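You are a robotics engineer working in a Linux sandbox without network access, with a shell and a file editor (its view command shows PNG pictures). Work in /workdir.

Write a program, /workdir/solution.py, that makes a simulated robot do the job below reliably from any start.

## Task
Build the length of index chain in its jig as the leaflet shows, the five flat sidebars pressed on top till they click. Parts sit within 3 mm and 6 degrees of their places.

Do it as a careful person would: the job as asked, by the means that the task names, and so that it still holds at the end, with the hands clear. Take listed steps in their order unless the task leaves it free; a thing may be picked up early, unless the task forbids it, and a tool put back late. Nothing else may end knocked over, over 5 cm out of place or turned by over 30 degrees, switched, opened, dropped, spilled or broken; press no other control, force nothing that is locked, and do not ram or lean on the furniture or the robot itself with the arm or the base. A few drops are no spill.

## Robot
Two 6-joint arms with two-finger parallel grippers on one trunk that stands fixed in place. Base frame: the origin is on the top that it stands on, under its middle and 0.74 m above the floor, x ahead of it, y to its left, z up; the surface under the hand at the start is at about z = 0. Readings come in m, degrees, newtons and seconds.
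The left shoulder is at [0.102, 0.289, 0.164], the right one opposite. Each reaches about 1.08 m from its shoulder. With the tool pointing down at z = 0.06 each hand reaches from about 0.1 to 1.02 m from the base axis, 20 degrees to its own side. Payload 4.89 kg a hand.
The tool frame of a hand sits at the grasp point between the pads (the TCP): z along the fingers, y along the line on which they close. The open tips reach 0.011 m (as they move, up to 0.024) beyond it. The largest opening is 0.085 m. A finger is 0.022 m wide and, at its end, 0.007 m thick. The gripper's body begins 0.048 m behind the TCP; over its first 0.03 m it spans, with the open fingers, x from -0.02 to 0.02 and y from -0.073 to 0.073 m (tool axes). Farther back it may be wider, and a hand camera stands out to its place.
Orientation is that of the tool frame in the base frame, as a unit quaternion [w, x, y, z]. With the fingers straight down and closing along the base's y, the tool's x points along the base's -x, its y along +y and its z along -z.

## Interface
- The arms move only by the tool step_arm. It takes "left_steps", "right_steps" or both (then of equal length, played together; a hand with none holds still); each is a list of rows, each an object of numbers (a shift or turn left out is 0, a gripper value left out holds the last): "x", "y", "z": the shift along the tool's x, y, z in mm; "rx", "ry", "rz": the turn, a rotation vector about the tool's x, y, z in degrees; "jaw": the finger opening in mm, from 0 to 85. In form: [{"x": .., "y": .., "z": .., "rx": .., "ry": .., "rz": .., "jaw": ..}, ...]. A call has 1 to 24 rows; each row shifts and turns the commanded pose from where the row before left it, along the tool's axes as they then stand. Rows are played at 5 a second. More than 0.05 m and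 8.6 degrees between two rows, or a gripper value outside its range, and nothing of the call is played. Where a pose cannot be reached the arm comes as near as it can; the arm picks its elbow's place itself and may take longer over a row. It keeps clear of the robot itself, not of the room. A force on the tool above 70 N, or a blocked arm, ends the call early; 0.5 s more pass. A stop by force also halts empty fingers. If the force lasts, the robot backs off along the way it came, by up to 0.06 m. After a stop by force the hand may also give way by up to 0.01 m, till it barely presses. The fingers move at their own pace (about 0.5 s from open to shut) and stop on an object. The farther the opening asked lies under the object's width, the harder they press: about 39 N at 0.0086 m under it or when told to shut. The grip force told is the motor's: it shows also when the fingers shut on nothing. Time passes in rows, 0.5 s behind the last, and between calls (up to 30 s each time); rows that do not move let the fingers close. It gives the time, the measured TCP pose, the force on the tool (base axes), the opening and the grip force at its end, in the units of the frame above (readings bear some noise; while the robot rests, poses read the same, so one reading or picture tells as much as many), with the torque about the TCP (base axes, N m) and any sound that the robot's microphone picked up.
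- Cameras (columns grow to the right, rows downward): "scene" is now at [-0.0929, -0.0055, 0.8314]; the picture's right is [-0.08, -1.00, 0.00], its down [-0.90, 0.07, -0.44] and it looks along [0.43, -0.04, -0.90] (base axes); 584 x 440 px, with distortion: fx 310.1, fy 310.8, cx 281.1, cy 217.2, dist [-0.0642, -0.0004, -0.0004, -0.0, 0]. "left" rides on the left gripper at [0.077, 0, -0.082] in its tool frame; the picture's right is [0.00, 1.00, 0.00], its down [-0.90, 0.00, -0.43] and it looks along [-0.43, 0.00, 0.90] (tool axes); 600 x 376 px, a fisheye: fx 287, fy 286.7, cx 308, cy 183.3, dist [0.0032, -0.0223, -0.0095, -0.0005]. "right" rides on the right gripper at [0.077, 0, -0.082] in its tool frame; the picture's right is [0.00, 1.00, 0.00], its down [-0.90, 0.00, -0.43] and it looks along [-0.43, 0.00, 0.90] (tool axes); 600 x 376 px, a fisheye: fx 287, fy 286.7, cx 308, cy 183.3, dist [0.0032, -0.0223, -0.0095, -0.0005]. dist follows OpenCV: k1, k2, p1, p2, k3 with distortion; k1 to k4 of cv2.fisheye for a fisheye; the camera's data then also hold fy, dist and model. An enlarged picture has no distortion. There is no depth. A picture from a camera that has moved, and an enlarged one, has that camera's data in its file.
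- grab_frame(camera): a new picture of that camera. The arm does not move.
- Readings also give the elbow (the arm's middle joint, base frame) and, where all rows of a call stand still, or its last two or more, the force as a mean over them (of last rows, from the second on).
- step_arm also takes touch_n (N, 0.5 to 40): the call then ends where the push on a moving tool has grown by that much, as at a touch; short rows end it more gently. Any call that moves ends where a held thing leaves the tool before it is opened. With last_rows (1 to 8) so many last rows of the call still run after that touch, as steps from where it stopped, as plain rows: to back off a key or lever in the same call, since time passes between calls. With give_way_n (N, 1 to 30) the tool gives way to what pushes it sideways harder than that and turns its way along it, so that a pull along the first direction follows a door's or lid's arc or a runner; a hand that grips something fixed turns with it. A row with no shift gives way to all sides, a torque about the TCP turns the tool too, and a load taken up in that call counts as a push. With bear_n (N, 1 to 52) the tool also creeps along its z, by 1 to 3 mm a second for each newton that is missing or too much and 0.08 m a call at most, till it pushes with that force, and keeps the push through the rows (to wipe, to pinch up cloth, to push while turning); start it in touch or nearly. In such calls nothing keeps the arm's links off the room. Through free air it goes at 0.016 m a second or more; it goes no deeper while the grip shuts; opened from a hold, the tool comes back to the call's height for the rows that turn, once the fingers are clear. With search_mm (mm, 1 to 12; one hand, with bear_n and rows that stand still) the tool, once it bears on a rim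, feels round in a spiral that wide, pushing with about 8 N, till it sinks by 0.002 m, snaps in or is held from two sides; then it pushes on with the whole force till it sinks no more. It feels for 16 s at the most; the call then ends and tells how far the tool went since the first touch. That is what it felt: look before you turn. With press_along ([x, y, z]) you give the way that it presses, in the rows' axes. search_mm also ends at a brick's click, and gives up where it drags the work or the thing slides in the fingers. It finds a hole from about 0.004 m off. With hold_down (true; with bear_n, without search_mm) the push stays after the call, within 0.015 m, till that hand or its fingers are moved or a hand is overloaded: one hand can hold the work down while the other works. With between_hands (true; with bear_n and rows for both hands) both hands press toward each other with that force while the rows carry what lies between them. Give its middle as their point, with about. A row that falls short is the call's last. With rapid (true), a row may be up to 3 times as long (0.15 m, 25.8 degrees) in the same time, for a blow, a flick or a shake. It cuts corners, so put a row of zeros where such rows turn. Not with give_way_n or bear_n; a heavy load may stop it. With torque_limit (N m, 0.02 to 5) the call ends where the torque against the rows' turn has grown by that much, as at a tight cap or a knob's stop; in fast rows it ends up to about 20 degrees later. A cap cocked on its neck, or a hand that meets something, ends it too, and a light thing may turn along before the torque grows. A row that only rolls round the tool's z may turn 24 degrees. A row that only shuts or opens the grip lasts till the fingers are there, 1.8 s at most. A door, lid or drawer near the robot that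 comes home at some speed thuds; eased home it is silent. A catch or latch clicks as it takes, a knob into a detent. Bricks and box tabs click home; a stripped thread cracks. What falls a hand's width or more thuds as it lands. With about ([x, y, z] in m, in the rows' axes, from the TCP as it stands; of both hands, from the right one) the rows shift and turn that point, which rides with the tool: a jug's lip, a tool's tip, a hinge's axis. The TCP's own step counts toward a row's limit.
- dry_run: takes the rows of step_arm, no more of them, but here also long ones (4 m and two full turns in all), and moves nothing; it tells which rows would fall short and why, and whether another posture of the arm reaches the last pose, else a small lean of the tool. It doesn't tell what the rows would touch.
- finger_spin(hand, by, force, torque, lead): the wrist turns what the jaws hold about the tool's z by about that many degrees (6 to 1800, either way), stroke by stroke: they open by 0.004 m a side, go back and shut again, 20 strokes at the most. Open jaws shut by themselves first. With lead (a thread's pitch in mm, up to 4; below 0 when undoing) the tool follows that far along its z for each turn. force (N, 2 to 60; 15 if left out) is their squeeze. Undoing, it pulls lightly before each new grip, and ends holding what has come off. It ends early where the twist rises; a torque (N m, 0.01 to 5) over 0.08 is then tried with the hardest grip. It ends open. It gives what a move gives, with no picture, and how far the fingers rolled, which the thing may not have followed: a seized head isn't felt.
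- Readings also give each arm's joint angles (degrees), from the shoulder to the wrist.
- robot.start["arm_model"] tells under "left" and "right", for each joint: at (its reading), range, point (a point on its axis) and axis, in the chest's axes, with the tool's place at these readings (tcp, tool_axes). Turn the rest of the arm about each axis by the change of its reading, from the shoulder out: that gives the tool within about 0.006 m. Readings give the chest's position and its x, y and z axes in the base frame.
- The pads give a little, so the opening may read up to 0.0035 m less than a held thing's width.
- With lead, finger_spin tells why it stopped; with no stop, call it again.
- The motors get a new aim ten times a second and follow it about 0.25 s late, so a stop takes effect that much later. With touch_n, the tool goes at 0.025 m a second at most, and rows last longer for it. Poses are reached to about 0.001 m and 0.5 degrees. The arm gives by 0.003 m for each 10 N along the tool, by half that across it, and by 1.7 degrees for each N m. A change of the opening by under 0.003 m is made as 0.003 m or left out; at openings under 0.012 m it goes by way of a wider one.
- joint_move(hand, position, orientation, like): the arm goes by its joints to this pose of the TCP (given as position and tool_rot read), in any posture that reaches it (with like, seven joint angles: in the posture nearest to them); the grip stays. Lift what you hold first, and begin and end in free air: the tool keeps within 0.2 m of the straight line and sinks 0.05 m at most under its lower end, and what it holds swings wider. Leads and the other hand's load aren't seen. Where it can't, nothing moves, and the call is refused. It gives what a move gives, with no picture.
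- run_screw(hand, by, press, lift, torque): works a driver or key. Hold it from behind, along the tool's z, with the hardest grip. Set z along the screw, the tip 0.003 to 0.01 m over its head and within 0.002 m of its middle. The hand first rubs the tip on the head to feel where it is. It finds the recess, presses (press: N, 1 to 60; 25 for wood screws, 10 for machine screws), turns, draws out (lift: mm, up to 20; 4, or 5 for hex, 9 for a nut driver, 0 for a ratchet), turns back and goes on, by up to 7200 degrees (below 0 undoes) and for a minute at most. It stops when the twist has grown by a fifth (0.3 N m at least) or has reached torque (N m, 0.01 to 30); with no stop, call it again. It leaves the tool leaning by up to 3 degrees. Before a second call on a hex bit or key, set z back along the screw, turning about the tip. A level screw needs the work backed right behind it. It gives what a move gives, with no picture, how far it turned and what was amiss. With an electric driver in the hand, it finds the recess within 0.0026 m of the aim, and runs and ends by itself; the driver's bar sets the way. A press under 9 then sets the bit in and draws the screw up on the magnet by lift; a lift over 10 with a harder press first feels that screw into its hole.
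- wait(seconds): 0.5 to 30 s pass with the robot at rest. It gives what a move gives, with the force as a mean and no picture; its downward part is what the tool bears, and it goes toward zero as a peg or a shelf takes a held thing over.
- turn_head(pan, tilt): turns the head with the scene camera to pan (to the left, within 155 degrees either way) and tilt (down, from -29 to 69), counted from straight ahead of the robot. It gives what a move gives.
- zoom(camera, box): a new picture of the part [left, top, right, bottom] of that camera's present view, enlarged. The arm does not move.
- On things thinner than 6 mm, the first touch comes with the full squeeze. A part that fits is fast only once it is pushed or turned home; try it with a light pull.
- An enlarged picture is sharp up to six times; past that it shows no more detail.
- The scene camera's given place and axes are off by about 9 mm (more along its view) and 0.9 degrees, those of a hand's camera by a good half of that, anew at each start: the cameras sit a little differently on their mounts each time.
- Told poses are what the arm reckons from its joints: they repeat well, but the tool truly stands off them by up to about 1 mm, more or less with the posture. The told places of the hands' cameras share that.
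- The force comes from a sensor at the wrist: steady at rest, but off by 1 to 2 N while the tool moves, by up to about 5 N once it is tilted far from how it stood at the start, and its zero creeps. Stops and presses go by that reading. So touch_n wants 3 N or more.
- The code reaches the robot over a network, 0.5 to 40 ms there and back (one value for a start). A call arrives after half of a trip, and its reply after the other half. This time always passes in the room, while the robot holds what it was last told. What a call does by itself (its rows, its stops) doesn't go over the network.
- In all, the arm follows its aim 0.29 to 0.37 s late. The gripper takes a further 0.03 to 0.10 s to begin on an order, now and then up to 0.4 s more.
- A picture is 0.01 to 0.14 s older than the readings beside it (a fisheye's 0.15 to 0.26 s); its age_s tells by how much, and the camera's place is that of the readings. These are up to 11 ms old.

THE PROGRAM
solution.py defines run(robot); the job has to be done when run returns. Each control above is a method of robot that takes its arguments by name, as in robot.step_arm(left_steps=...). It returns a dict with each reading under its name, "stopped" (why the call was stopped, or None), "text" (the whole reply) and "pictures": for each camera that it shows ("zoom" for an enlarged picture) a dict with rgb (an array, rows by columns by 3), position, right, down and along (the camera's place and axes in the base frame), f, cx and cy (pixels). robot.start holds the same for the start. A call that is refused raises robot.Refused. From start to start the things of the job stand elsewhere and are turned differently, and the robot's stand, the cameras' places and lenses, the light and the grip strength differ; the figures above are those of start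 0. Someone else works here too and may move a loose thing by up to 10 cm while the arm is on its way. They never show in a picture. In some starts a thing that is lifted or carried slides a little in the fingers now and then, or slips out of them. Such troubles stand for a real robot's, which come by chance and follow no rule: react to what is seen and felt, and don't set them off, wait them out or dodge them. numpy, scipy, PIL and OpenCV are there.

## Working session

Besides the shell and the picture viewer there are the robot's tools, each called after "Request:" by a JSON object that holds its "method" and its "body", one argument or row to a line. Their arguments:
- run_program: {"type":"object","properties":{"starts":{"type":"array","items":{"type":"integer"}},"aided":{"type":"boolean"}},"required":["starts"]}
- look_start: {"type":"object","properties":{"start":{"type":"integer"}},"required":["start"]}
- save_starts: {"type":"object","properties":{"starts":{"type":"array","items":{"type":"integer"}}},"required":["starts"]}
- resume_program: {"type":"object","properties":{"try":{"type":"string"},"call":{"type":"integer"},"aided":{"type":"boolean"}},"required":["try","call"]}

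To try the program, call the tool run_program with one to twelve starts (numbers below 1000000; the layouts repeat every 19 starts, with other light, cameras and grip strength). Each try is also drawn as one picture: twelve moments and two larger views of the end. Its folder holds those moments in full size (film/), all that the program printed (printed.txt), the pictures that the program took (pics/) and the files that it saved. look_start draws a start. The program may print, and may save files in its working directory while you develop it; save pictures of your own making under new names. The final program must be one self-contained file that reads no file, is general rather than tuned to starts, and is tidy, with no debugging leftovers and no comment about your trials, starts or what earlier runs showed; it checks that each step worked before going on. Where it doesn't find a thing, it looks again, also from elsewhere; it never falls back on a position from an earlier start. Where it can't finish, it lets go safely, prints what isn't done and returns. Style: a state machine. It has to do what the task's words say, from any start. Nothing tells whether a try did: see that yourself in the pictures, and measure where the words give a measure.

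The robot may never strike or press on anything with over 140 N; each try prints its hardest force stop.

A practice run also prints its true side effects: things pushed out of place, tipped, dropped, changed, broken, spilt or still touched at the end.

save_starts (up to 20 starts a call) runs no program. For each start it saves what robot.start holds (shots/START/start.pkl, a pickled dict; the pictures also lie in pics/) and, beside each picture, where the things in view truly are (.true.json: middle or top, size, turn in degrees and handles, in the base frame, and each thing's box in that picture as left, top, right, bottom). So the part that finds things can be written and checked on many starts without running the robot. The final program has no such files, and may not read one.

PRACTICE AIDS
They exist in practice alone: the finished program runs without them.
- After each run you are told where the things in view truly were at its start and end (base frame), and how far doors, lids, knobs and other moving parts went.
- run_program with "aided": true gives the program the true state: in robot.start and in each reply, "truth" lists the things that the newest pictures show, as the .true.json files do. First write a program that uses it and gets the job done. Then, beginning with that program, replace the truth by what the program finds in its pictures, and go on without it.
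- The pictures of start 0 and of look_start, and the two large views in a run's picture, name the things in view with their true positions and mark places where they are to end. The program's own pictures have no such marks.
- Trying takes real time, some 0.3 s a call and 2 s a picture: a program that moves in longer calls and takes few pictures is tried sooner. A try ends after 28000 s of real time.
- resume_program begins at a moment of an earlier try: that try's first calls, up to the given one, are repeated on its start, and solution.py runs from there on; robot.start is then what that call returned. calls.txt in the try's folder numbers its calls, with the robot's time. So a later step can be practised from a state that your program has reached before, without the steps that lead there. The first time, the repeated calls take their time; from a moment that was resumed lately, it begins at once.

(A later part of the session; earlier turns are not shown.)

View /workdir/runs/017_start0/film.png

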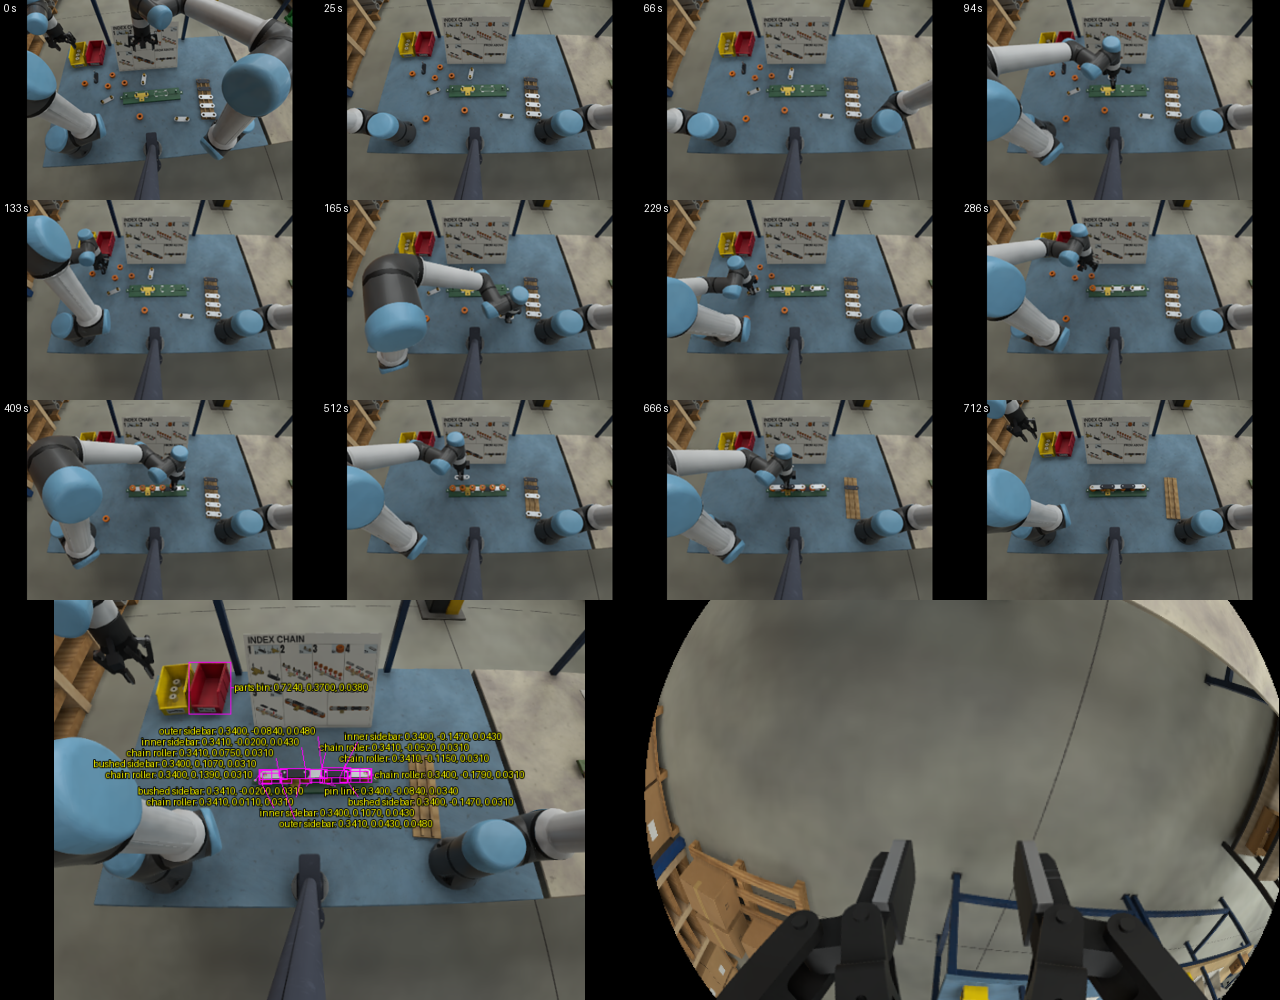

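```bash
cd /workdir && cat build.sh && wc -l src/*.py dev/*.py && cat src/a_head.py src/b_view.py
```

```text
#!/bin/sh
# usage: build.sh [dev]
cd /workdir
cat src/[a-f]_*.py > solution.py
[ "$1" = dev ] && cat dev/log.py >> solution.py
python3 -c "import ast;ast.parse(open('solution.py').read())" && wc -l solution.py
   170 src/a_head.py
   139 src/b_view.py
   236 src/c_arm.py
   149 src/d_find.py
   111 src/e_bench.py
   468 src/f_job.py
    35 dev/base0.py
    47 dev/base1.py
    39 dev/base2.py
    56 dev/data1.py
    93 dev/exp1.py
    94 dev/exp2.py
    92 dev/exp3.py
    28 dev/exp4.py
    13 dev/lib.py
    66 dev/log.py
    12 dev/mont.py
    16 dev/pics.py
    18 dev/rec.py
    77 dev/vis0.py
  1959 total
"""Build the index chain in its jig.

Lengths are in mm, angles in degrees, forces in N. A pose is [x, y, z, yaw, pitch, roll] in
the base frame. A part's pose is that of the middle of its underside, with x along its length.
"""
import copy
import itertools
from dataclasses import dataclass
from enum import Enum, auto

import cv2
import numpy as np
from scipy import fft
from scipy.ndimage import binary_erosion, gaussian_filter1d, maximum_filter
from scipy.optimize import least_squares
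from scipy.spatial.transform import Rotation

PITCH = 63.5
HALF = PITCH / 2
PLATE = 4.8             # thickness of all plates
RIM = 15.0              # half the width of all plates
BUSH = 28.7             # height of a bushed sidebar
PIN = 43.4              # height of a pin link
NEST = 12.0             # height of the jig's face
POST = 41.8             # height of the jig's two end posts
RAIL = 14.0             # height of the rails on which the flat sidebars wait
REST = 6.0              # height of the board under those rails

LOW, MIDDLE, HIGH = 100.0, 210.0, 335.0     # the heights at which a hand travels
MAST = (-25.0, 0.0)     # the foot of the head's mast


# ---------------------------------------------------------------- geometry

def wrap(angle, period=360.0):
    return (angle + period / 2) % period - period / 2


def heading(vector):
    return np.degrees(np.arctan2(vector[1], vector[0]))


def unit(angle):
    return np.array([np.cos(np.radians(angle)), np.sin(np.radians(angle))])


def turned(yaw, pitch=0.0, roll=0.0):
    return Rotation.from_euler("ZYX", [yaw, pitch, roll], degrees=True).as_matrix()


def tool_axes(pose):
    """Fingers down, closing across the yaw; the camera is on the side that the yaw points from."""
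    return turned(*pose[3:]) * [-1, 1, -1]


def placed(pose, points):
    return np.asarray(points, float) @ turned(*pose[3:]).T + pose[:3]


def local(pose, points):
    return (np.asarray(points, float) - pose[:3]) @ turned(*pose[3:])


def at(point, z, yaw=0.0, pitch=0.0, roll=0.0):
    return np.array([point[0], point[1], z, yaw, pitch, roll], float)


def raised(pose, z):
    return at(pose, z, *pose[3:])


def pose_of(place, axes):
    return np.append(place, Rotation.from_matrix(axes).as_euler("ZYX", degrees=True))


def compose(pose, offset):
    return pose_of(placed(pose, offset[:3]), turned(*pose[3:]) @ turned(*offset[3:]))


def inverse(pose):
    return pose_of(local(pose, np.zeros(3)), turned(*pose[3:]).T)


def backed(pose, z):
    """The pose reached by backing along the fingers to height z."""
    return compose(pose, at((0, 0), (z - pose[2]) / turned(*pose[3:])[2, 2]))


def gap(first, second):
    """The distance in plan."""
    return np.linalg.norm(np.asarray(first)[..., :2] - np.asarray(second)[..., :2], axis=-1)


# ---------------------------------------------------------------- shapes
# An outline is an array with one row for each sample: place (3), direction (3), and the sign of
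# the change in brightness to the right of that direction (0 where either may be met).

def arc(x, y, z, radius, count, span=(0, 360), sign=0):
    angles = np.radians(span[0] + (span[1] - span[0]) * (np.arange(count) + 0.5) / count)
    c, s, one = np.cos(angles), np.sin(angles), np.ones(count)
    return np.stack([x + radius * c, y + radius * s, z * one, -s, c, 0 * one, sign * one], 1)


def edge(start, end, count, sign=0):
    start, end = np.array(start, float), np.array(end, float)
    points = start + (np.arange(count)[:, None] + 0.5) / count * (end - start)
    way = np.append((end - start) / np.linalg.norm(end - start), sign)
    return np.hstack([points, np.tile(way, (count, 1))])


def stadium(x, z, radius, half=HALF, sign=0):
    return np.vstack([arc(x + half, 0, z, radius, 18, (-90, 90), sign),
                      edge((x + half, radius, z), (x - half, radius, z), 16, sign),
                      arc(x - half, 0, z, radius, 18, (90, 270), sign),
                      edge((x - half, -radius, z), (x + half, -radius, z), 16, sign)])


def rectangle(x, y, z, half_x, half_y, spacing):
    corners = [(x + i * half_x, y + j * half_y, z) for i, j in ((-1, -1), (1, -1), (1, 1), (-1, 1))]
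    counts = [max(2, int(2 * half / spacing)) for half in (half_x, half_y)]
    return np.vstack([edge(corners[i], corners[(i + 1) % 4], counts[i % 2]) for i in range(4)])


def moved(pose, outline):
    axes = turned(*pose[3:]).T
    return np.hstack([outline[:, :3] @ axes + pose[:3], outline[:, 3:6] @ axes, outline[:, 6:]])


def pair(outline, z):
    return np.vstack([moved(at((x, 0), z), outline) for x in (-HALF, HALF)])


@dataclass(frozen=True, eq=False)
class Kind:
    name: str
    rim: np.ndarray
    marks: np.ndarray       # the pins, bushes or holes that tell it from the other kinds
    height: float
    width: float = 2 * RIM
    half: float = HALF      # from the middle to each pin or hole

    @property
    def outline(self):
        return np.vstack([self.rim, self.marks])

    @property
    def flat(self):
        return self.height == PLATE


PIN_TOP = arc(0, 0, 0, 3.55, 28)
BUSH_TOP = np.vstack([arc(0, 0, 0, 5.0, 28, sign=1), arc(0, 0, 0, 6.1, 28)])

PIN_LINK = Kind("pin link", stadium(0, PLATE, 14.8), pair(PIN_TOP, PIN), PIN)
BUSHED = Kind("bushed sidebar", stadium(0, PLATE, RIM), pair(BUSH_TOP, BUSH), BUSH)
INNER = Kind("inner sidebar", stadium(0, PLATE, RIM), pair(arc(0, 0, 0, 7.2, 28), PLATE), PLATE)
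OUTER = Kind("outer sidebar", stadium(0, PLATE, RIM), pair(arc(0, 0, 0, 5.0, 28), PLATE), PLATE)
ROLLER = Kind("roller", np.vstack([arc(0, 0, 18.15, 19.72, 72), arc(0, 0, 0.35, 19.84, 16, (130, 230))]),
              arc(0, 0, 18.25, 9.08, 40, sign=1), 18.4, 39.7, 0.0)
LOOKALIKES = {PIN_LINK: (OUTER, BUSHED), BUSHED: (INNER, PIN_LINK), INNER: (OUTER,), OUTER: (INNER,), ROLLER: ()}

# The jig's x runs from the lugged link, which is already in it, toward the empty nest.
JOINTS = np.array([[(i - 2.5) * PITCH, 0.0] for i in range(6)])
JIG_MARKS = np.vstack(
    [stadium(PITCH + 0.2, NEST + 0.5, 14.35, 31.6, -1), stadium(PITCH + 0.2, NEST + 0.5, 12.55, 31.6, 1)]
    + [rectangle(x, y, NEST + 4.7, 8.1, 2.52, 3.2) for x in JOINTS[1:5, 0] for y in (-19.6, 19.6)]
    + [arc(x, 0, POST, 3.55, 24) for x in JOINTS[[0, 5], 0]])
JIG_RIM = rectangle(0, -7.15, NEST - 0.8, 185, 42, 12)
LEAFLET = np.vstack([edge((3, -211, 3), (3, 211, 3), 30), edge((154, -211, 263), (154, 211, 263), 14)]
                    + [edge((3, y, 3), (154, y, 263), 14) for y in (-211, 211)])


# ---------------------------------------------------------------- pictures

class View:
    """A picture, with the camera's place corrected by its mount (a shift and a turn, camera axes)."""

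    def __init__(self, picture, mount, anchor=None):
        self.image = picture["rgb"].astype(np.float32)
        self.size = np.array(self.image.shape[1::-1])
        self.told = Rotation.from_matrix(
            np.column_stack([picture[k] for k in ("right", "down", "along")])).as_matrix()
        self.anchor = np.array(picture["position"]) * 1000 if anchor is None else anchor
        self.focal = np.array([picture["f"], picture.get("fy", picture["f"])])
        self.centre = np.array([picture["cx"], picture["cy"]])
        self.lens, self.dist = picture.get("model"), picture.get("dist")
        self.remount(mount)

    def remount(self, mount):
        self.mount = mount
        self.place = self.anchor + self.told @ mount[:3]
        self.axes = self.told @ Rotation.from_rotvec(mount[3:], degrees=True).as_matrix()

    def within(self, pose):
        """The same view, with places counted in the frame of the pose."""
        view = copy.copy(self)
        view.anchor, view.told = local(pose, self.anchor), turned(*pose[3:]).T @ self.told
        view.remount(self.mount)
        return view

    def project(self, points):
        ray = (points - self.place) @ self.axes
        flat = ray[..., :2] / np.maximum(ray[..., 2:], 1e-3)
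        radius = np.maximum(np.linalg.norm(flat, axis=-1, keepdims=True), 1e-9)
        if self.lens == "fisheye":
            angle = np.arctan(radius)
            bent = angle * np.polyval([*self.dist[::-1], 1], angle ** 2)
            flat = flat * np.where(angle < 1.1, bent / radius, 1.0)
        elif self.lens is not None:
            flat = flat * np.polyval([*self.dist[1::-1], 1], np.minimum(radius ** 2, 3.0))
        return flat * self.focal + self.centre

    def shows(self, pixels, margin=0):
        return ((pixels > margin) & (pixels < self.size - 1 - margin)).all(-1)

    def sample(self, pixels, blend=cv2.INTER_LINEAR):
        return cv2.remap(self.image, np.clip(pixels, -9, 9999).astype(np.float32), None, blend)

    def normals(self, outline):
        pixels = self.project(outline[:, :3])
        along = self.project(outline[:, :3] + 0.1 * outline[:, 3:6]) - pixels
        along /= np.linalg.norm(along, axis=1, keepdims=True) + 1e-12
        return pixels, along, along[:, ::-1] * [-1, 1]

    def edges(self, outline, reach):
        """The edge nearest to each sample, within reach pixels: pixel, normal and weight."""
        pixels, along, normal = self.normals(outline)
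        steps = np.arange(-reach - 3, reach + 3.01, 0.5)
        across = pixels[:, None] + steps[:, None] * normal[:, None]
        profile = np.mean([self.sample(across + k * along[:, None], cv2.INTER_CUBIC)
                           for k in (-1, 0, 1)], 0)
        slope = 2 * gaussian_filter1d(profile, 2.0, axis=1, order=1)
        sign = outline[:, 6:]
        strength = np.where(sign == 0, np.sqrt((slope ** 2).mean(2)), np.maximum(slope.mean(2) * sign, 0))
        peak = np.zeros(strength.shape, bool)
        peak[:, 6:-6] = (strength[:, 6:-6] >= strength[:, 5:-7]) & (strength[:, 6:-6] > strength[:, 7:-5])
        merit = peak * np.sqrt(strength) * np.exp(-0.5 * (steps / (0.8 * reach)) ** 2)
        rows, best = np.arange(len(outline)), np.clip(merit.argmax(1), 1, len(steps) - 2)
        before, top, after = (strength[rows, best + k] for k in (-1, 0, 1))
        offset = steps[best] + np.clip(0.25 * (before - after) / np.minimum(before - 2 * top + after, -1e-6), -1, 1)
        found = (merit[rows, best] > 0) & (top > 1.0) & self.shows(pixels, reach + 4)
        return pixels + offset[:, None] * normal, normal, found * np.minimum(top / 6, 1)

    def misses(self, outline, edges):
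        pixels, normal, weight = edges
        return ((self.project(outline[:, :3]) - pixels) * normal).sum(1) * weight

    def support(self, outline):
        """The share of the outline in view that lies on a clear edge."""
        pixels, normal, weight = self.edges(outline, 3.0)
        expected = self.project(outline[:, :3])
        on_edge = (weight > 0.3) & (np.abs(((expected - pixels) * normal).sum(1)) < 1.2)
        return on_edge.sum() / max(self.shows(expected, 7).sum(), 0.5 * len(outline))

    def best_of(self, outline, poses, blur):
        """The pose at which the outline lies on the most edges that run its way."""
        smooth = cv2.GaussianBlur(self.image, (0, 0), blur)
        gx, gy = (cv2.Sobel(smooth, -1, *order) * blur / 8 for order in ((1, 0), (0, 1)))
        slopes = [gx * unit(a)[0] + gy * unit(a)[1] for a in np.arange(0, 180, 22.5)]
        maps = np.stack([np.sqrt((s ** 2).mean(2)) for s in slopes])
        maps = maps / (maps + 5.0)
        poses = np.asarray(poses, float)
        scores = np.zeros(len(poses))
        turns, group = np.unique(poses[:, 3:], axis=0, return_inverse=True)
        for index, turn in enumerate(turns):
            members = np.flatnonzero(group.ravel() == index)
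            middle = poses[members, :3].mean(0)
            shape = moved(np.concatenate([middle, turn]), outline)
            ways = np.round(heading(self.normals(shape)[2].T) / 22.5).astype(int) % 8
            pixels = self.project(shape[:, :3] + (poses[members, :3] - middle)[:, None])
            column, row = np.moveaxis(np.clip(np.round(pixels), 0, self.size - 1).astype(int), -1, 0)
            scores[members] = (maps[ways, row, column] * self.shows(pixels)).sum(1)
        return poses[scores.argmax()]


def adjust(start, spread, sightings, reaches=(6, 4, 2.5, 2.5)):
    """Fit numbers, known to within their spread, so that outlines fall on the pictures' edges.

    sightings(numbers) gives a list of (view, outline in the base frame).
    """
    start, spread = np.array(start, float), np.array(spread, float)
    scaled = np.zeros(len(start))
    for reach in reaches:
        edges = [view.edges(outline, reach) for view, outline in sightings(start + scaled * spread)]

        def errors(trial):
            misses = np.concatenate([view.misses(outline, found) for (view, outline), found
                                     in zip(sightings(start + trial * spread), edges)]) / (reach / 6)
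            return np.append(np.sign(misses) * np.sqrt(np.log1p(misses ** 2)), 2 * trial)

        scaled = least_squares(errors, scaled, max_nfev=12).x
    return start + scaled * spread


def grid(pose, spans, steps):
    """All poses around one, in the given steps out to the given spans."""
    ranges = [np.arange(-int(span / step), int(span / step) + 1) * step for span, step in zip(spans, steps)]
    return pose + np.stack(np.meshgrid(*ranges, indexing="ij"), -1).reshape(-1, len(pose))


def locate(view, outline, guess, spans):
    """The pose of an outline that lies within the spans of the guess, and its support."""
    rough = view.best_of(outline[::2], grid(guess, spans, (1, 1, 1.5, 2, 3, 3)), 2.5)
    pose = adjust(rough, np.clip(spans, 0.01, 3), lambda trial: [(view, moved(trial, outline))])
    return pose, view.support(moved(pose, outline))


def locate_part(view, kind, guess, spans):
    return locate(view, kind.outline, guess, np.multiply(spans, (1, 1, 1, kind.half > 0, 1, 1)))
```

```bash
cd /workdir && cat src/c_arm.py
```

```text
# ---------------------------------------------------------------- arms

class Setback(Exception):
    """A step did not work out; the state machine decides how to go on."""


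def tip_reach(opening):
    """How far the finger tips stand beyond the tool's grasp point."""
    return 24.2 - 13.2 * ((opening - 12) / 73) ** 2


def hand_shape(opening):
    """Balls (x, y, z, radius) that cover the hand and its camera, in the frame of its pose."""
    finger = [(x, 4, z, 4) for x in (-7, 0, 7) for z in (4, 12, 20, 28)]
    finger += [(x, out, z, radius) for x in (-6, 6) for out, z, radius in ((7, 38, 8), (16, 52, 15))]
    fingers = [(x, side * (opening / 2 + out), z - tip_reach(opening), radius)
               for x, out, z, radius in finger for side in (-1, 1)]
    body = [(0, y, 63, 22) for y in (-50, -25, 0, 25, 50)] + [(0, 0, z, 46) for z in (100, 140, 185)]
    return np.array(fingers + body + [(-82, 0, 93, 32), (-50, 0, 110, 28)], float)


def rows_through(poses):
    """The step_arm rows that lead from the first pose through the others."""
    rows = []
    for here, there in zip(poses, poses[1:]):
        axes = tool_axes(here)
        shift = axes.T @ (there[:3] - here[:3])
        turn = Rotation.from_matrix(axes.T @ tool_axes(there)).as_rotvec(degrees=True)
        rows.append(dict(zip(("x", "y", "z", "rx", "ry", "rz"), map(float, (*shift, *turn)))))
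    return rows


class Link:
    """The robot, with its latest readings and the sounds heard so far."""

    def __init__(self, robot):
        self.robot = robot
        self.readings = dict(robot.start)
        self.sounds = []

    def call(self, control, **arguments):
        try:
            reply = getattr(self.robot, control)(**arguments)
        except self.robot.Refused as refusal:
            raise Setback(f"{control} was refused: {refusal}") from refusal
        self.readings.update(reply)
        if reply.get("heard"):
            self.sounds.append(str(reply["heard"]))
        return reply

    def picture(self, camera):
        return self.call("grab_frame", camera=camera)["pictures"][camera]

    def enlarge(self, camera, wide, points):
        """An enlarged picture of the points, given the camera's present whole view."""
        pixels = wide.project(np.asarray(points))
        low = np.clip(pixels.min(0), 0, wide.size - 61)
        high = np.clip(pixels.max(0), low + 60, wide.size - 1)
        return self.call("zoom", camera=camera, box=[int(v) for v in (*low, *high)])["pictures"]["zoom"]


class Arm:
    HAND, WRIST, OFFSET = 242.0, 100.0, 134.0       # the last links, from the grasp point back
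    GIVE = 0.4                                      # mm for each N along the fingers

    def __init__(self, link, name):
        self.link, self.name = link, name
        self.side = 1 if name == "right" else -1
        start = link.robot.start
        self.base = (np.array(start["arm_model"][name]["point"][0]) + start["chest position"]) * 1000
        self.aim = self.pose()
        self.wide = View(start["pictures"][name], np.zeros(6))
        self.mount = np.append(self.wide.told.T @ (self.wide.place - self.aim[:3]), np.zeros(3))
        self.camera_turn = tool_axes(self.aim).T @ self.wide.told
        self.parked = False
        self.jig = None         # the jig's pose as this arm measures it

    def reading(self, what):
        return self.link.readings[f"{self.name}_{what}"]

    def pose(self):
        axes = Rotation.from_quat(np.roll(self.reading("tool_rot"), -1)).as_matrix() * [-1, 1, -1]
        return pose_of(np.array(self.reading("position")) * 1000, axes)

    def opening(self):
        return self.reading("opening") * 1000

    def frame(self, pose):
        """The wrist's middle and the bearing of the arm's plane."""
        wrist = placed(pose, (0, 0, self.HAND))
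        out = wrist[:2] - self.base[:2]
        return wrist, heading(out) - self.side * np.degrees(np.arcsin(min(self.OFFSET / np.linalg.norm(out), 1)))

    def twist(self, pose):
        """The angle of the last joint."""
        return wrap(self.side * (self.frame(pose)[1] - pose[3]))

    def may_reach(self, pose):
        return 200 < gap(self.frame(pose)[0], self.base) < 930 and abs(self.twist(pose)) < 168

    def balls(self, pose, shape):
        """The hand's shape at the pose, with the wrist's links added."""
        wrist, bearing = self.frame(pose)
        across = np.append(unit(bearing + 90), 0)
        along = np.cross(across, turned(*pose[3:])[:, 2])
        knuckle = wrist - self.WRIST * along / np.linalg.norm(along)
        links = [wrist] + [knuckle - self.side * step * across for step in (0, 65, 130)]
        return np.vstack([np.column_stack([placed(pose, shape[:, :3]), shape[:, 3]]),
                          np.column_stack([links, np.full(4, 62)])])

    def around(self, radius, bearing, z, twist=0.0):
        """A pose at a bearing from the arm's base, counted toward the other arm."""
        pose = at(self.base[:2] + radius * unit(self.side * bearing), z)
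        pose[3] = self.frame(pose)[1] - self.side * twist
        return pose

    def path(self, start, goal, curved=False):
        """Poses one row apart, straight or curving round the base, within the last joint's range."""
        ends = np.array([start, goal])
        ends[:, 3] = self.twist(start), self.twist(goal)
        if curved:
            ends[:, :2] = [(gap(pose, self.base), wrap(heading(pose[:2] - self.base[:2]) + 30 * self.side))
                           for pose in (start, goal)]

        def between(share):
            pose = ends[0] + share * (ends[1] - ends[0])
            if curved:
                pose[:2] = self.base[:2] + pose[0] * unit(pose[1] - 30 * self.side)
            twist = pose[3]
            pose[3] = self.frame(at(pose, 0))[1] - self.side * twist
            for _ in range(6 if np.abs(pose[4:]).max() > 0.2 else 0):
                pose[3] = self.frame(pose)[1] - self.side * twist
            return pose

        shares = np.linspace(0, 1, 17)
        change = np.diff([start, *map(between, shares[1:-1]), goal], axis=0)
        effort = np.maximum(np.linalg.norm(change[:, :3], axis=1) / 42,
                            np.linalg.norm(wrap(change[:, 3:]), axis=1) / 7)
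        done = np.append(0, np.cumsum(effort + 1e-9))
        shares = np.interp(np.linspace(0, done[-1], int(done[-1]) + 2), done, shares)
        return [between(share) for share in shares[1:-1]] + [np.array(goal)]

    def hindrance(self, poses):
        """What of the robot itself keeps the arm from going through these poses, if anything."""
        stride = -(-(len(poses) - 2) // 22) or 1
        rows = rows_through([self.aim] + poses[:-2][::-1][::stride][::-1] + poses[-2:])
        text = self.link.call("dry_run", **{f"{self.name}_steps": rows})["text"]
        return text if "short" in text else ""

    def step(self, rows, **options):
        return self.link.call("step_arm", **{f"{self.name}_steps": rows}, **options)["stopped"]

    def play(self, poses, jaw=None, settle=0, **options):
        """Go through the poses. True if the touch asked for in the options ended the move."""
        poses = [self.aim] + list(poses)
        poses += [poses[-1]] * settle
        for first in range(0, len(poses) - 1, 24):
            stretch = poses[first:first + 25]
            rows = rows_through(stretch)
            if jaw is not None:
                rows[0]["jaw"] = float(jaw)
            stopped = self.step(rows, **options)
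            self.aim, pose = np.array(stretch[-1]), self.pose()
            if stopped and "as was asked" in stopped:
                line = stretch[-1] - stretch[0]
                self.aim = stretch[0] + line * ((pose - stretch[0])[:3] @ line[:3]) / (line[:3] @ line[:3])
                return True
            slack = 1 + np.linalg.norm(pose[:3] - poses[0][:3]) / 200
            if stopped or gap(pose, self.aim) + abs(pose[2] - self.aim[2]) > 5 * slack \
                    or np.abs(wrap(pose - self.aim)[3:]).max() > 2 * slack:
                self.aim = pose
                raise Setback(stopped or f"the {self.name} arm fell short")
        return False

    def follow(self, poses, jaw=None):
        """Go through free air and come to rest."""
        self.play(poses, jaw, settle=2)
        error = self.pose() - self.aim
        self.aim = self.pose() - np.append(np.clip(0.7 * error[:3], -0.7, 0.7), 0.85 * wrap(error[3:]))

    def go(self, goal, jaw=None):
        self.follow(self.path(self.aim, goal), jaw)

    def back_off(self, z=LOW):
        if z > self.aim[2] + 3:
            self.go(backed(self.aim, z))

    def home_in(self, goal, tolerance):
        """Bring the measured place to the goal; the joints move in small jumps."""
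        self.go(goal)
        for _ in range(4):
            error = self.pose()[:2] - goal[:2]
            if np.linalg.norm(error) < tolerance:
                break
            self.play([self.aim - at(0.7 * error, 0)], settle=1)

    def feel(self, shift, force, slow):
        """Shift the hand, the last `slow` mm in short rows. True if a touch ended it."""
        length = np.linalg.norm(shift)
        knee = max(length - slow, 0)
        marks = np.concatenate([np.linspace(a, b, int((b - a) / step) + 2)[1:]
                                for a, b, step in ((0, knee, 5.0), (knee, length, 1.6)) if b > a])
        return self.play([self.aim + np.pad(shift, (0, 3)) * mark / length for mark in marks], touch_n=force)

    def bear(self, force, **options):
        """Push straight down with the force, then take the load off. Gives the pose under load."""
        self.step([{}] * 8, bear_n=force, press_along=[float(v) for v in -tool_axes(self.aim)[2]], **options)
        loaded = self.pose()
        unloading = max(self.reading("ft_force")[2], 0) * self.GIVE + 0.5
        self.step(rows_through([loaded, loaded + at((0, 0), unloading)]) + [{}, {}])
        self.aim = at(self.pose(), self.pose()[2], *self.aim[3:])
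        return loaded

    def set_jaw(self, opening):
        self.play([self.aim], opening)

    def look(self, points=None):
        """A picture from the hand's camera, enlarged to the points if any are given."""
        pose = self.pose()
        if points is None:
            picture = self.link.picture(self.name)
        else:
            self.wide.told, self.wide.anchor = tool_axes(pose) @ self.camera_turn, pose[:3]
            self.wide.remount(self.mount)
            picture = self.link.enlarge(self.name, self.wide, points)
        return View(picture, self.mount, pose[:3])


def box(pose, half_x, half_y, height):
    return placed(pose, list(itertools.product((-half_x, 0, half_x), (-half_y, 0, half_y), (0, height))))


def box_round(kind, pose, margin):
    return box(pose, kind.half + kind.width / 2 + margin, kind.width / 2 + margin, kind.height)
```

```bash
cd /workdir && cat src/d_find.py src/e_bench.py
```

```text
# ---------------------------------------------------------------- finding things
# A tint is log(red / green) and log(blue / green), less those of the table top.

GREEN, ORANGE, GOLD = (-0.16, -0.31), (0.75, -0.85), (0.33, -0.86)
RED, YELLOW = (1.65, 0.15), (0.4, -1.95)
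GREY, WOOD = (0.18, -0.07), (0.42, -0.47)


class Plan:
    """A view redrawn as seen from straight above, for a square at height z."""

    def __init__(self, view, middle, half, z, step):
        self.view, self.step = view, step
        ticks = np.arange(-half, half, step)
        x, y = np.meshgrid(middle[0] + ticks, middle[1] + ticks)
        self.points = np.dstack([x, y, np.full_like(x, z)])
        pixels = view.project(self.points)
        self.seen = view.shows(pixels, 1)
        self.logs = np.log(cv2.GaussianBlur(view.sample(pixels), (0, 0), 0.7) + 6)
        lit = self.logs[self.seen & (self.logs.mean(2) > 3.7)]
        blueness = lit[:, 2] - lit[:, 0]
        self.table = np.median(lit[blueness >= np.median(blueness)], 0) if len(lit) else np.zeros(3)

    def tinted(self, tint, tolerance):
        logs = self.logs - self.table
        return self.seen & (np.linalg.norm(logs[..., ::2] - logs[..., 1:2] - tint, axis=2) < tolerance)

    def values(self, layer, pose, xs, ys):
        """What a layer of the plan holds at a grid of points in the frame of the pose."""
        points = placed(pose, list(itertools.product(xs, ys, [0])))[:, :2] - self.points[0, 0, :2]
        column, row = np.clip(np.round(points / self.step).astype(int), 0, len(layer) - 1).T
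        return layer[row, column]

    def patches(self, mask, bridge):
        """The points of each connected patch, largest first, with gaps of up to bridge closed."""
        kernel = np.ones((int(bridge / self.step) | 1,) * 2, np.uint8)
        mask = cv2.morphologyEx(mask.astype(np.uint8), cv2.MORPH_OPEN, np.ones((2, 2), np.uint8))
        count, labels, stats, _ = cv2.connectedComponentsWithStats(cv2.morphologyEx(mask, cv2.MORPH_CLOSE, kernel))
        order = sorted(range(1, count), key=lambda label: -stats[label, cv2.CC_STAT_AREA])
        return [self.points[labels == label] for label in order[:30]]

    def matches(self, outline, yaws, least):
        """The poses at which a flat outline runs along clear edges, best first."""
        gx, gy = (cv2.Sobel(self.logs, -1, *order) / 8 for order in ((1, 0), (0, 1)))
        doubled = ((gx + 1j * gy) ** 2).mean(2)
        doubled *= binary_erosion(self.seen, iterations=3) / (np.abs(doubled) + 0.02 ** 2)
        spectrum = fft.fft2(doubled.astype(np.complex64))
        scores = []
        for yaw in yaws:
            shape = moved(at((0, 0), 0, yaw), outline)
            pattern = np.zeros(doubled.shape, np.complex64)
            column, row = np.round(shape[:, :2] / self.step).astype(int).T
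            np.add.at(pattern, (row, column), -(shape[:, 3] + 1j * shape[:, 4]) ** 2 / len(shape))
            scores.append(fft.ifft2(spectrum * fft.fft2(pattern).conj()).real)
        best, way = np.max(scores, 0), np.argmax(scores, 0)
        peaks = np.argwhere((best > least) & (best == maximum_filter(best, int(24 / self.step))))
        return [(best[row, column], at(self.points[row, column], self.points[0, 0, 2], yaws[way[row, column]]))
                for row, column in sorted(peaks, key=lambda peak: -best[tuple(peak)])]


def bounds(points):
    """The pose and the half sizes of the smallest rectangle round the points, long side first."""
    middle, size, angle = cv2.minAreaRect(points[:, :2].astype(np.float32))
    return at(middle, 0, angle + 90 * (size[1] > size[0])), np.array(sorted(size, reverse=True)) / 2


def find_jig(view):
    """The rough pose of the green jig, told end from end by the gilt link in it, or None."""
    plan = Plan(view, (350, 0), 560, NEST, 2.5)
    for patch in plan.patches(plan.tinted(GREEN, 0.14) | plan.tinted(GOLD, 0.3), 10):
        pose, halves = bounds(patch)
        if 170 < halves[0] < 225 and 34 < halves[1] < 60:
            gold = local(pose, plan.points[plan.tinted(GOLD, 0.3)])
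            gold = gold[(np.abs(gold[:, :2]) < halves - 8).all(1)]
            if len(gold) > 100:
                pose[3] = wrap(pose[3] + 180 * (np.median(gold[:, 0]) > 0))
                return compose(pose, at((0, 7), 0))
    return None


def find_leaflet(view):
    """The pose of the middle of the leaflet's foot, with x pointing behind it."""
    poses = grid(at((560, 0), 0), (160, 330, 0, 32, 0, 0), (6, 8, 1, 2, 1, 1))
    rough = view.best_of(LEAFLET, poses, 2.0)
    return adjust(rough, (6, 6, 0.1, 2, 0.1, 0.1), lambda pose: [(view, moved(pose, LEAFLET))], (3, 2.5))


def find_bins(view):
    plan = Plan(view, (500, 0), 800, 0, 4)
    patches = plan.patches(plan.tinted(RED, 0.7) | plan.tinted(YELLOW, 0.6), 12)
    return [bounds(patch) for patch in patches if len(patch) * plan.step ** 2 > 8000]


def find_parts(view, middle, half, wanted):
    """The (score, kind, pose) of what looks like a loose part; the wanted kinds settle doubts."""
    found = []
    across, beside, ends = range(-10, 11, 4), (-25, -21, 21, 25), (-40, -36, -32, -28, -24, 24, 28, 32, 36, 40)
    for floor in (0.0, RAIL):
        plan = Plan(view, middle, half, floor + PLATE, 1.5)
        shade = (plan.logs - plan.table).mean(2)
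        grey, wood, brass = plan.tinted(GREY, 0.14), plan.tinted(WOOD, 0.22), plan.tinted(GOLD, 0.45)
        for score, pose in plan.matches(stadium(0, 0, RIM), np.arange(0, 180, 5.0), 0.58):
            on_rails = plan.values(wood, pose, range(-30, 31, 4), beside).mean() > 0.3
            if plan.values(grey, pose, across, across).mean() < 0.55 or on_rails != (floor > 0):
                continue
            dark = np.median(plan.values(shade, pose, across, across)) < -0.3
            kind = OUTER if dark else INNER
            if not on_rails and BUSHED in wanted and plan.values(brass, pose, ends, across).mean() > 0.12:
                kind = BUSHED
            elif not on_rails and dark and PIN_LINK in wanted:
                kind = PIN_LINK
            found.append((score, kind, raised(pose, floor)))
    orange = plan.tinted(ORANGE, 0.42)
    for score, pose in plan.matches(arc(0, 0, 0, ROLLER.width / 2, 72), [0.0], 0.6):
        if plan.values(orange, pose, (-12, -9, 9, 12), (-12, -9, 9, 12)).mean() > 0.5:
            found.append((score, ROLLER, raised(pose, 0.0)))
    return found


def calibrate(views, rough, mount, looseness, jig, leeway):
    """Fit a camera's mount, and the jig's pose within the leeway, to pictures of the empty jig."""
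    marks, targets = [], []
    for view in views:
        poses = grid(rough, (20, 20, 16, 2, 0, 0), (2, 2, 4, 1, 1, 1))
        seen = view.best_of(np.vstack([JIG_MARKS, JIG_RIM])[::2], poses, 2.5)
        seen = adjust(seen, (3, 3, 5, 1, 0.5, 0.5), lambda pose: [(view, moved(pose, JIG_MARKS))], (4, 2.5))
        pixels = view.project(moved(seen, JIG_MARKS)[:, :3])
        marks.append(JIG_MARKS[view.shows(pixels, 8)])
        targets.append(pixels[view.shows(pixels, 8)])
    if min(map(len, marks)) < 30:
        return mount, jig, 0.0

    def sightings(numbers):
        for view in views:
            view.remount(numbers[:6])
        return [(view, moved(at(numbers[6:], 0, numbers[8]), outline)) for view, outline in zip(views, marks)]

    def errors(scaled):
        misses = [(view.project(outline[:, :3]) - target).ravel()
                  for (view, outline), target in zip(sightings(start + scaled * spread), targets)]
        return np.concatenate(misses + [2 * scaled])

    start = np.append(mount, jig[[0, 1, 3]])
    spread = np.array([looseness] * 3 + [looseness / 10] * 3 + [leeway, leeway, leeway / 7])
    numbers = adjust(start + spread * least_squares(errors, np.zeros(9)).x, spread, sightings, (3, 2.5))
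    support = np.mean([view.support(outline) for view, outline in sightings(numbers)])
    return numbers[:6], at(numbers[6:], 0, numbers[8]), support


# ---------------------------------------------------------------- what stands on the bench

@dataclass(eq=False)
class Solid:
    """An upright box, grown in plan by a radius."""
    pose: np.ndarray
    halves: tuple
    height: float
    radius: float = 0.0

    def distance(self, points):
        points = local(self.pose, points)
        aside = np.linalg.norm(np.maximum(np.abs(points[..., :2]) - self.halves, 0), axis=-1) - self.radius
        return np.hypot(np.maximum(aside, 0), np.maximum(points[..., 2] - self.height, 0))


@dataclass(eq=False)
class Part:
    kind: Kind
    pose: np.ndarray
    score: float = 1.0
    failures: int = 0

    def solids(self):
        kind = self.kind
        if kind is ROLLER or kind.flat:
            return [Solid(self.pose, (kind.half, 0), kind.height, kind.width / 2)]
        studs = [Solid(compose(self.pose, at((x, 0), 0)), (0, 0), kind.height, 8.5) for x in (-HALF, HALF)]
        return [Solid(self.pose, (HALF, 0), PLATE, RIM)] + studs

    def balls(self, pose):
        """Balls that cover the part at a pose, none reaching below it."""
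        radius = self.kind.width / 2
        middles = placed(pose, [(share * self.kind.half, 0, radius) for share in (-1, -0.5, 0, 0.5, 1)])
        return np.column_stack([middles, np.full(len(middles), radius)])

    def overlaps(self, other):
        spine = other.balls(other.pose)[:, :3] * (1, 1, 0)
        return self.solids()[0].distance(spine).min() < other.kind.width / 2 + 3


class Bench:
    """What is known to stand on the bench."""

    def __init__(self):
        self.jig, self.furniture, self.rests, self.parts = [], [], [], []

    def set_jig(self, pose):
        self.jig = [Solid(compose(pose, at((0, -7), 0)), (185, 42), NEST + PLATE),
                    Solid(pose, (205, 10), NEST + PLATE), Solid(pose, (JOINTS[5, 0], 0), NEST + PIN, 20)]

    def set_furniture(self, view):
        """Find the leaflet, which leans back on its easel, and the bins."""
        leaflet = compose(find_leaflet(view), compose(at((0, 0), 0, 0, 30), at((100, 0), 0)))
        self.furniture = [Solid(leaflet, (102, 214), 308)]
        self.furniture += [Solid(pose, halves + 12, 80) for pose, halves in find_bins(view)]

    def note(self, sightings):
        """Take in what a view showed; it replaces what was known of those places."""
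        fresh = []
        for score, kind, pose in sorted(sightings, key=lambda sighting: -sighting[0]):
            part = Part(kind, pose, score)
            fixed = min(solid.distance(at(pose, 0)[:3]) for solid in self.jig + self.furniture) < 3
            if not fixed and gap(pose, MAST) > 65 and not any(part.overlaps(other) for other in fresh):
                fresh.append(part)
        for part in fresh:
            known = [other for other in self.parts if part.overlaps(other)]
            same = [other for other in known if gap(other.pose, part.pose) < 20 and other.kind.half == part.kind.half]
            if same:
                same[0].pose = raised(part.pose, same[0].pose[2])
                same[0].score = max(same[0].score, part.score)
            elif part.score > 0.7 or not known:
                self.parts = [other for other in self.parts if other not in known] + [part]
        for part in self.parts:
            if part.pose[2] > REST:
                self.rests = [rest for rest in self.rests if gap(rest.pose, part.pose) > 30]
                self.rests.append(Solid(raised(part.pose, 0), (44, 30), RAIL))

    def clearance(self, balls, target=None):
        """The room between balls (the last two axes) and everything but the target part."""
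        solids = self.jig + self.furniture
        solids += [solid for part in self.parts if part is not target for solid in part.solids()]
        if target is None or target.pose[2] < REST:
            solids += self.rests
        middles, radii = balls[..., :3], balls[..., 3]
        above_table = np.where(radii > 20, middles[..., 2], np.inf)
        return (np.min([solid.distance(middles) for solid in solids] + [above_table], 0) - radii).min(-1)

    def route(self, arm, shape, goal, then=None):
        """Poses that bring the hand to the goal, and let it go on to `then`; None if there are none."""
        start = arm.aim
        margin = min(10, *self.clearance(np.array([arm.balls(pose, shape) for pose in (start, goal)]))) - 2
        hub = arm.around(480, 40, MIDDLE, arm.twist(goal))
        detours = [[]] + [[backed(start, max(z, start[2])), backed(goal, max(z, goal[2]))] for z in (160, MIDDLE)]
        detours += [[hub], [backed(start, max(160, start[2])), hub, backed(goal, max(160, goal[2]))],
                    [raised(start, HIGH), raised(goal, HIGH)]]
        for stops, curved in itertools.product(detours, (False, True)):
            stops = [start, *stops, goal]
            poses = [pose for here, there in zip(stops, stops[1:])
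                     for pose in arm.path(here, there, curved and gap(here, there) > 150)]
            halfway = [at((here + there) / 2, (here[2] + there[2]) / 2, *there[3:]) for here, there in zip(poses, poses[1:])]
            if self.clearance(np.array([arm.balls(pose, shape) for pose in poses + halfway])).min() < margin:
                continue
            hindrance = arm.hindrance(poses + ([] if then is None else [then]))
            if not hindrance:
                return poses
            if "no clear posture" in hindrance:
                break
        return None
```

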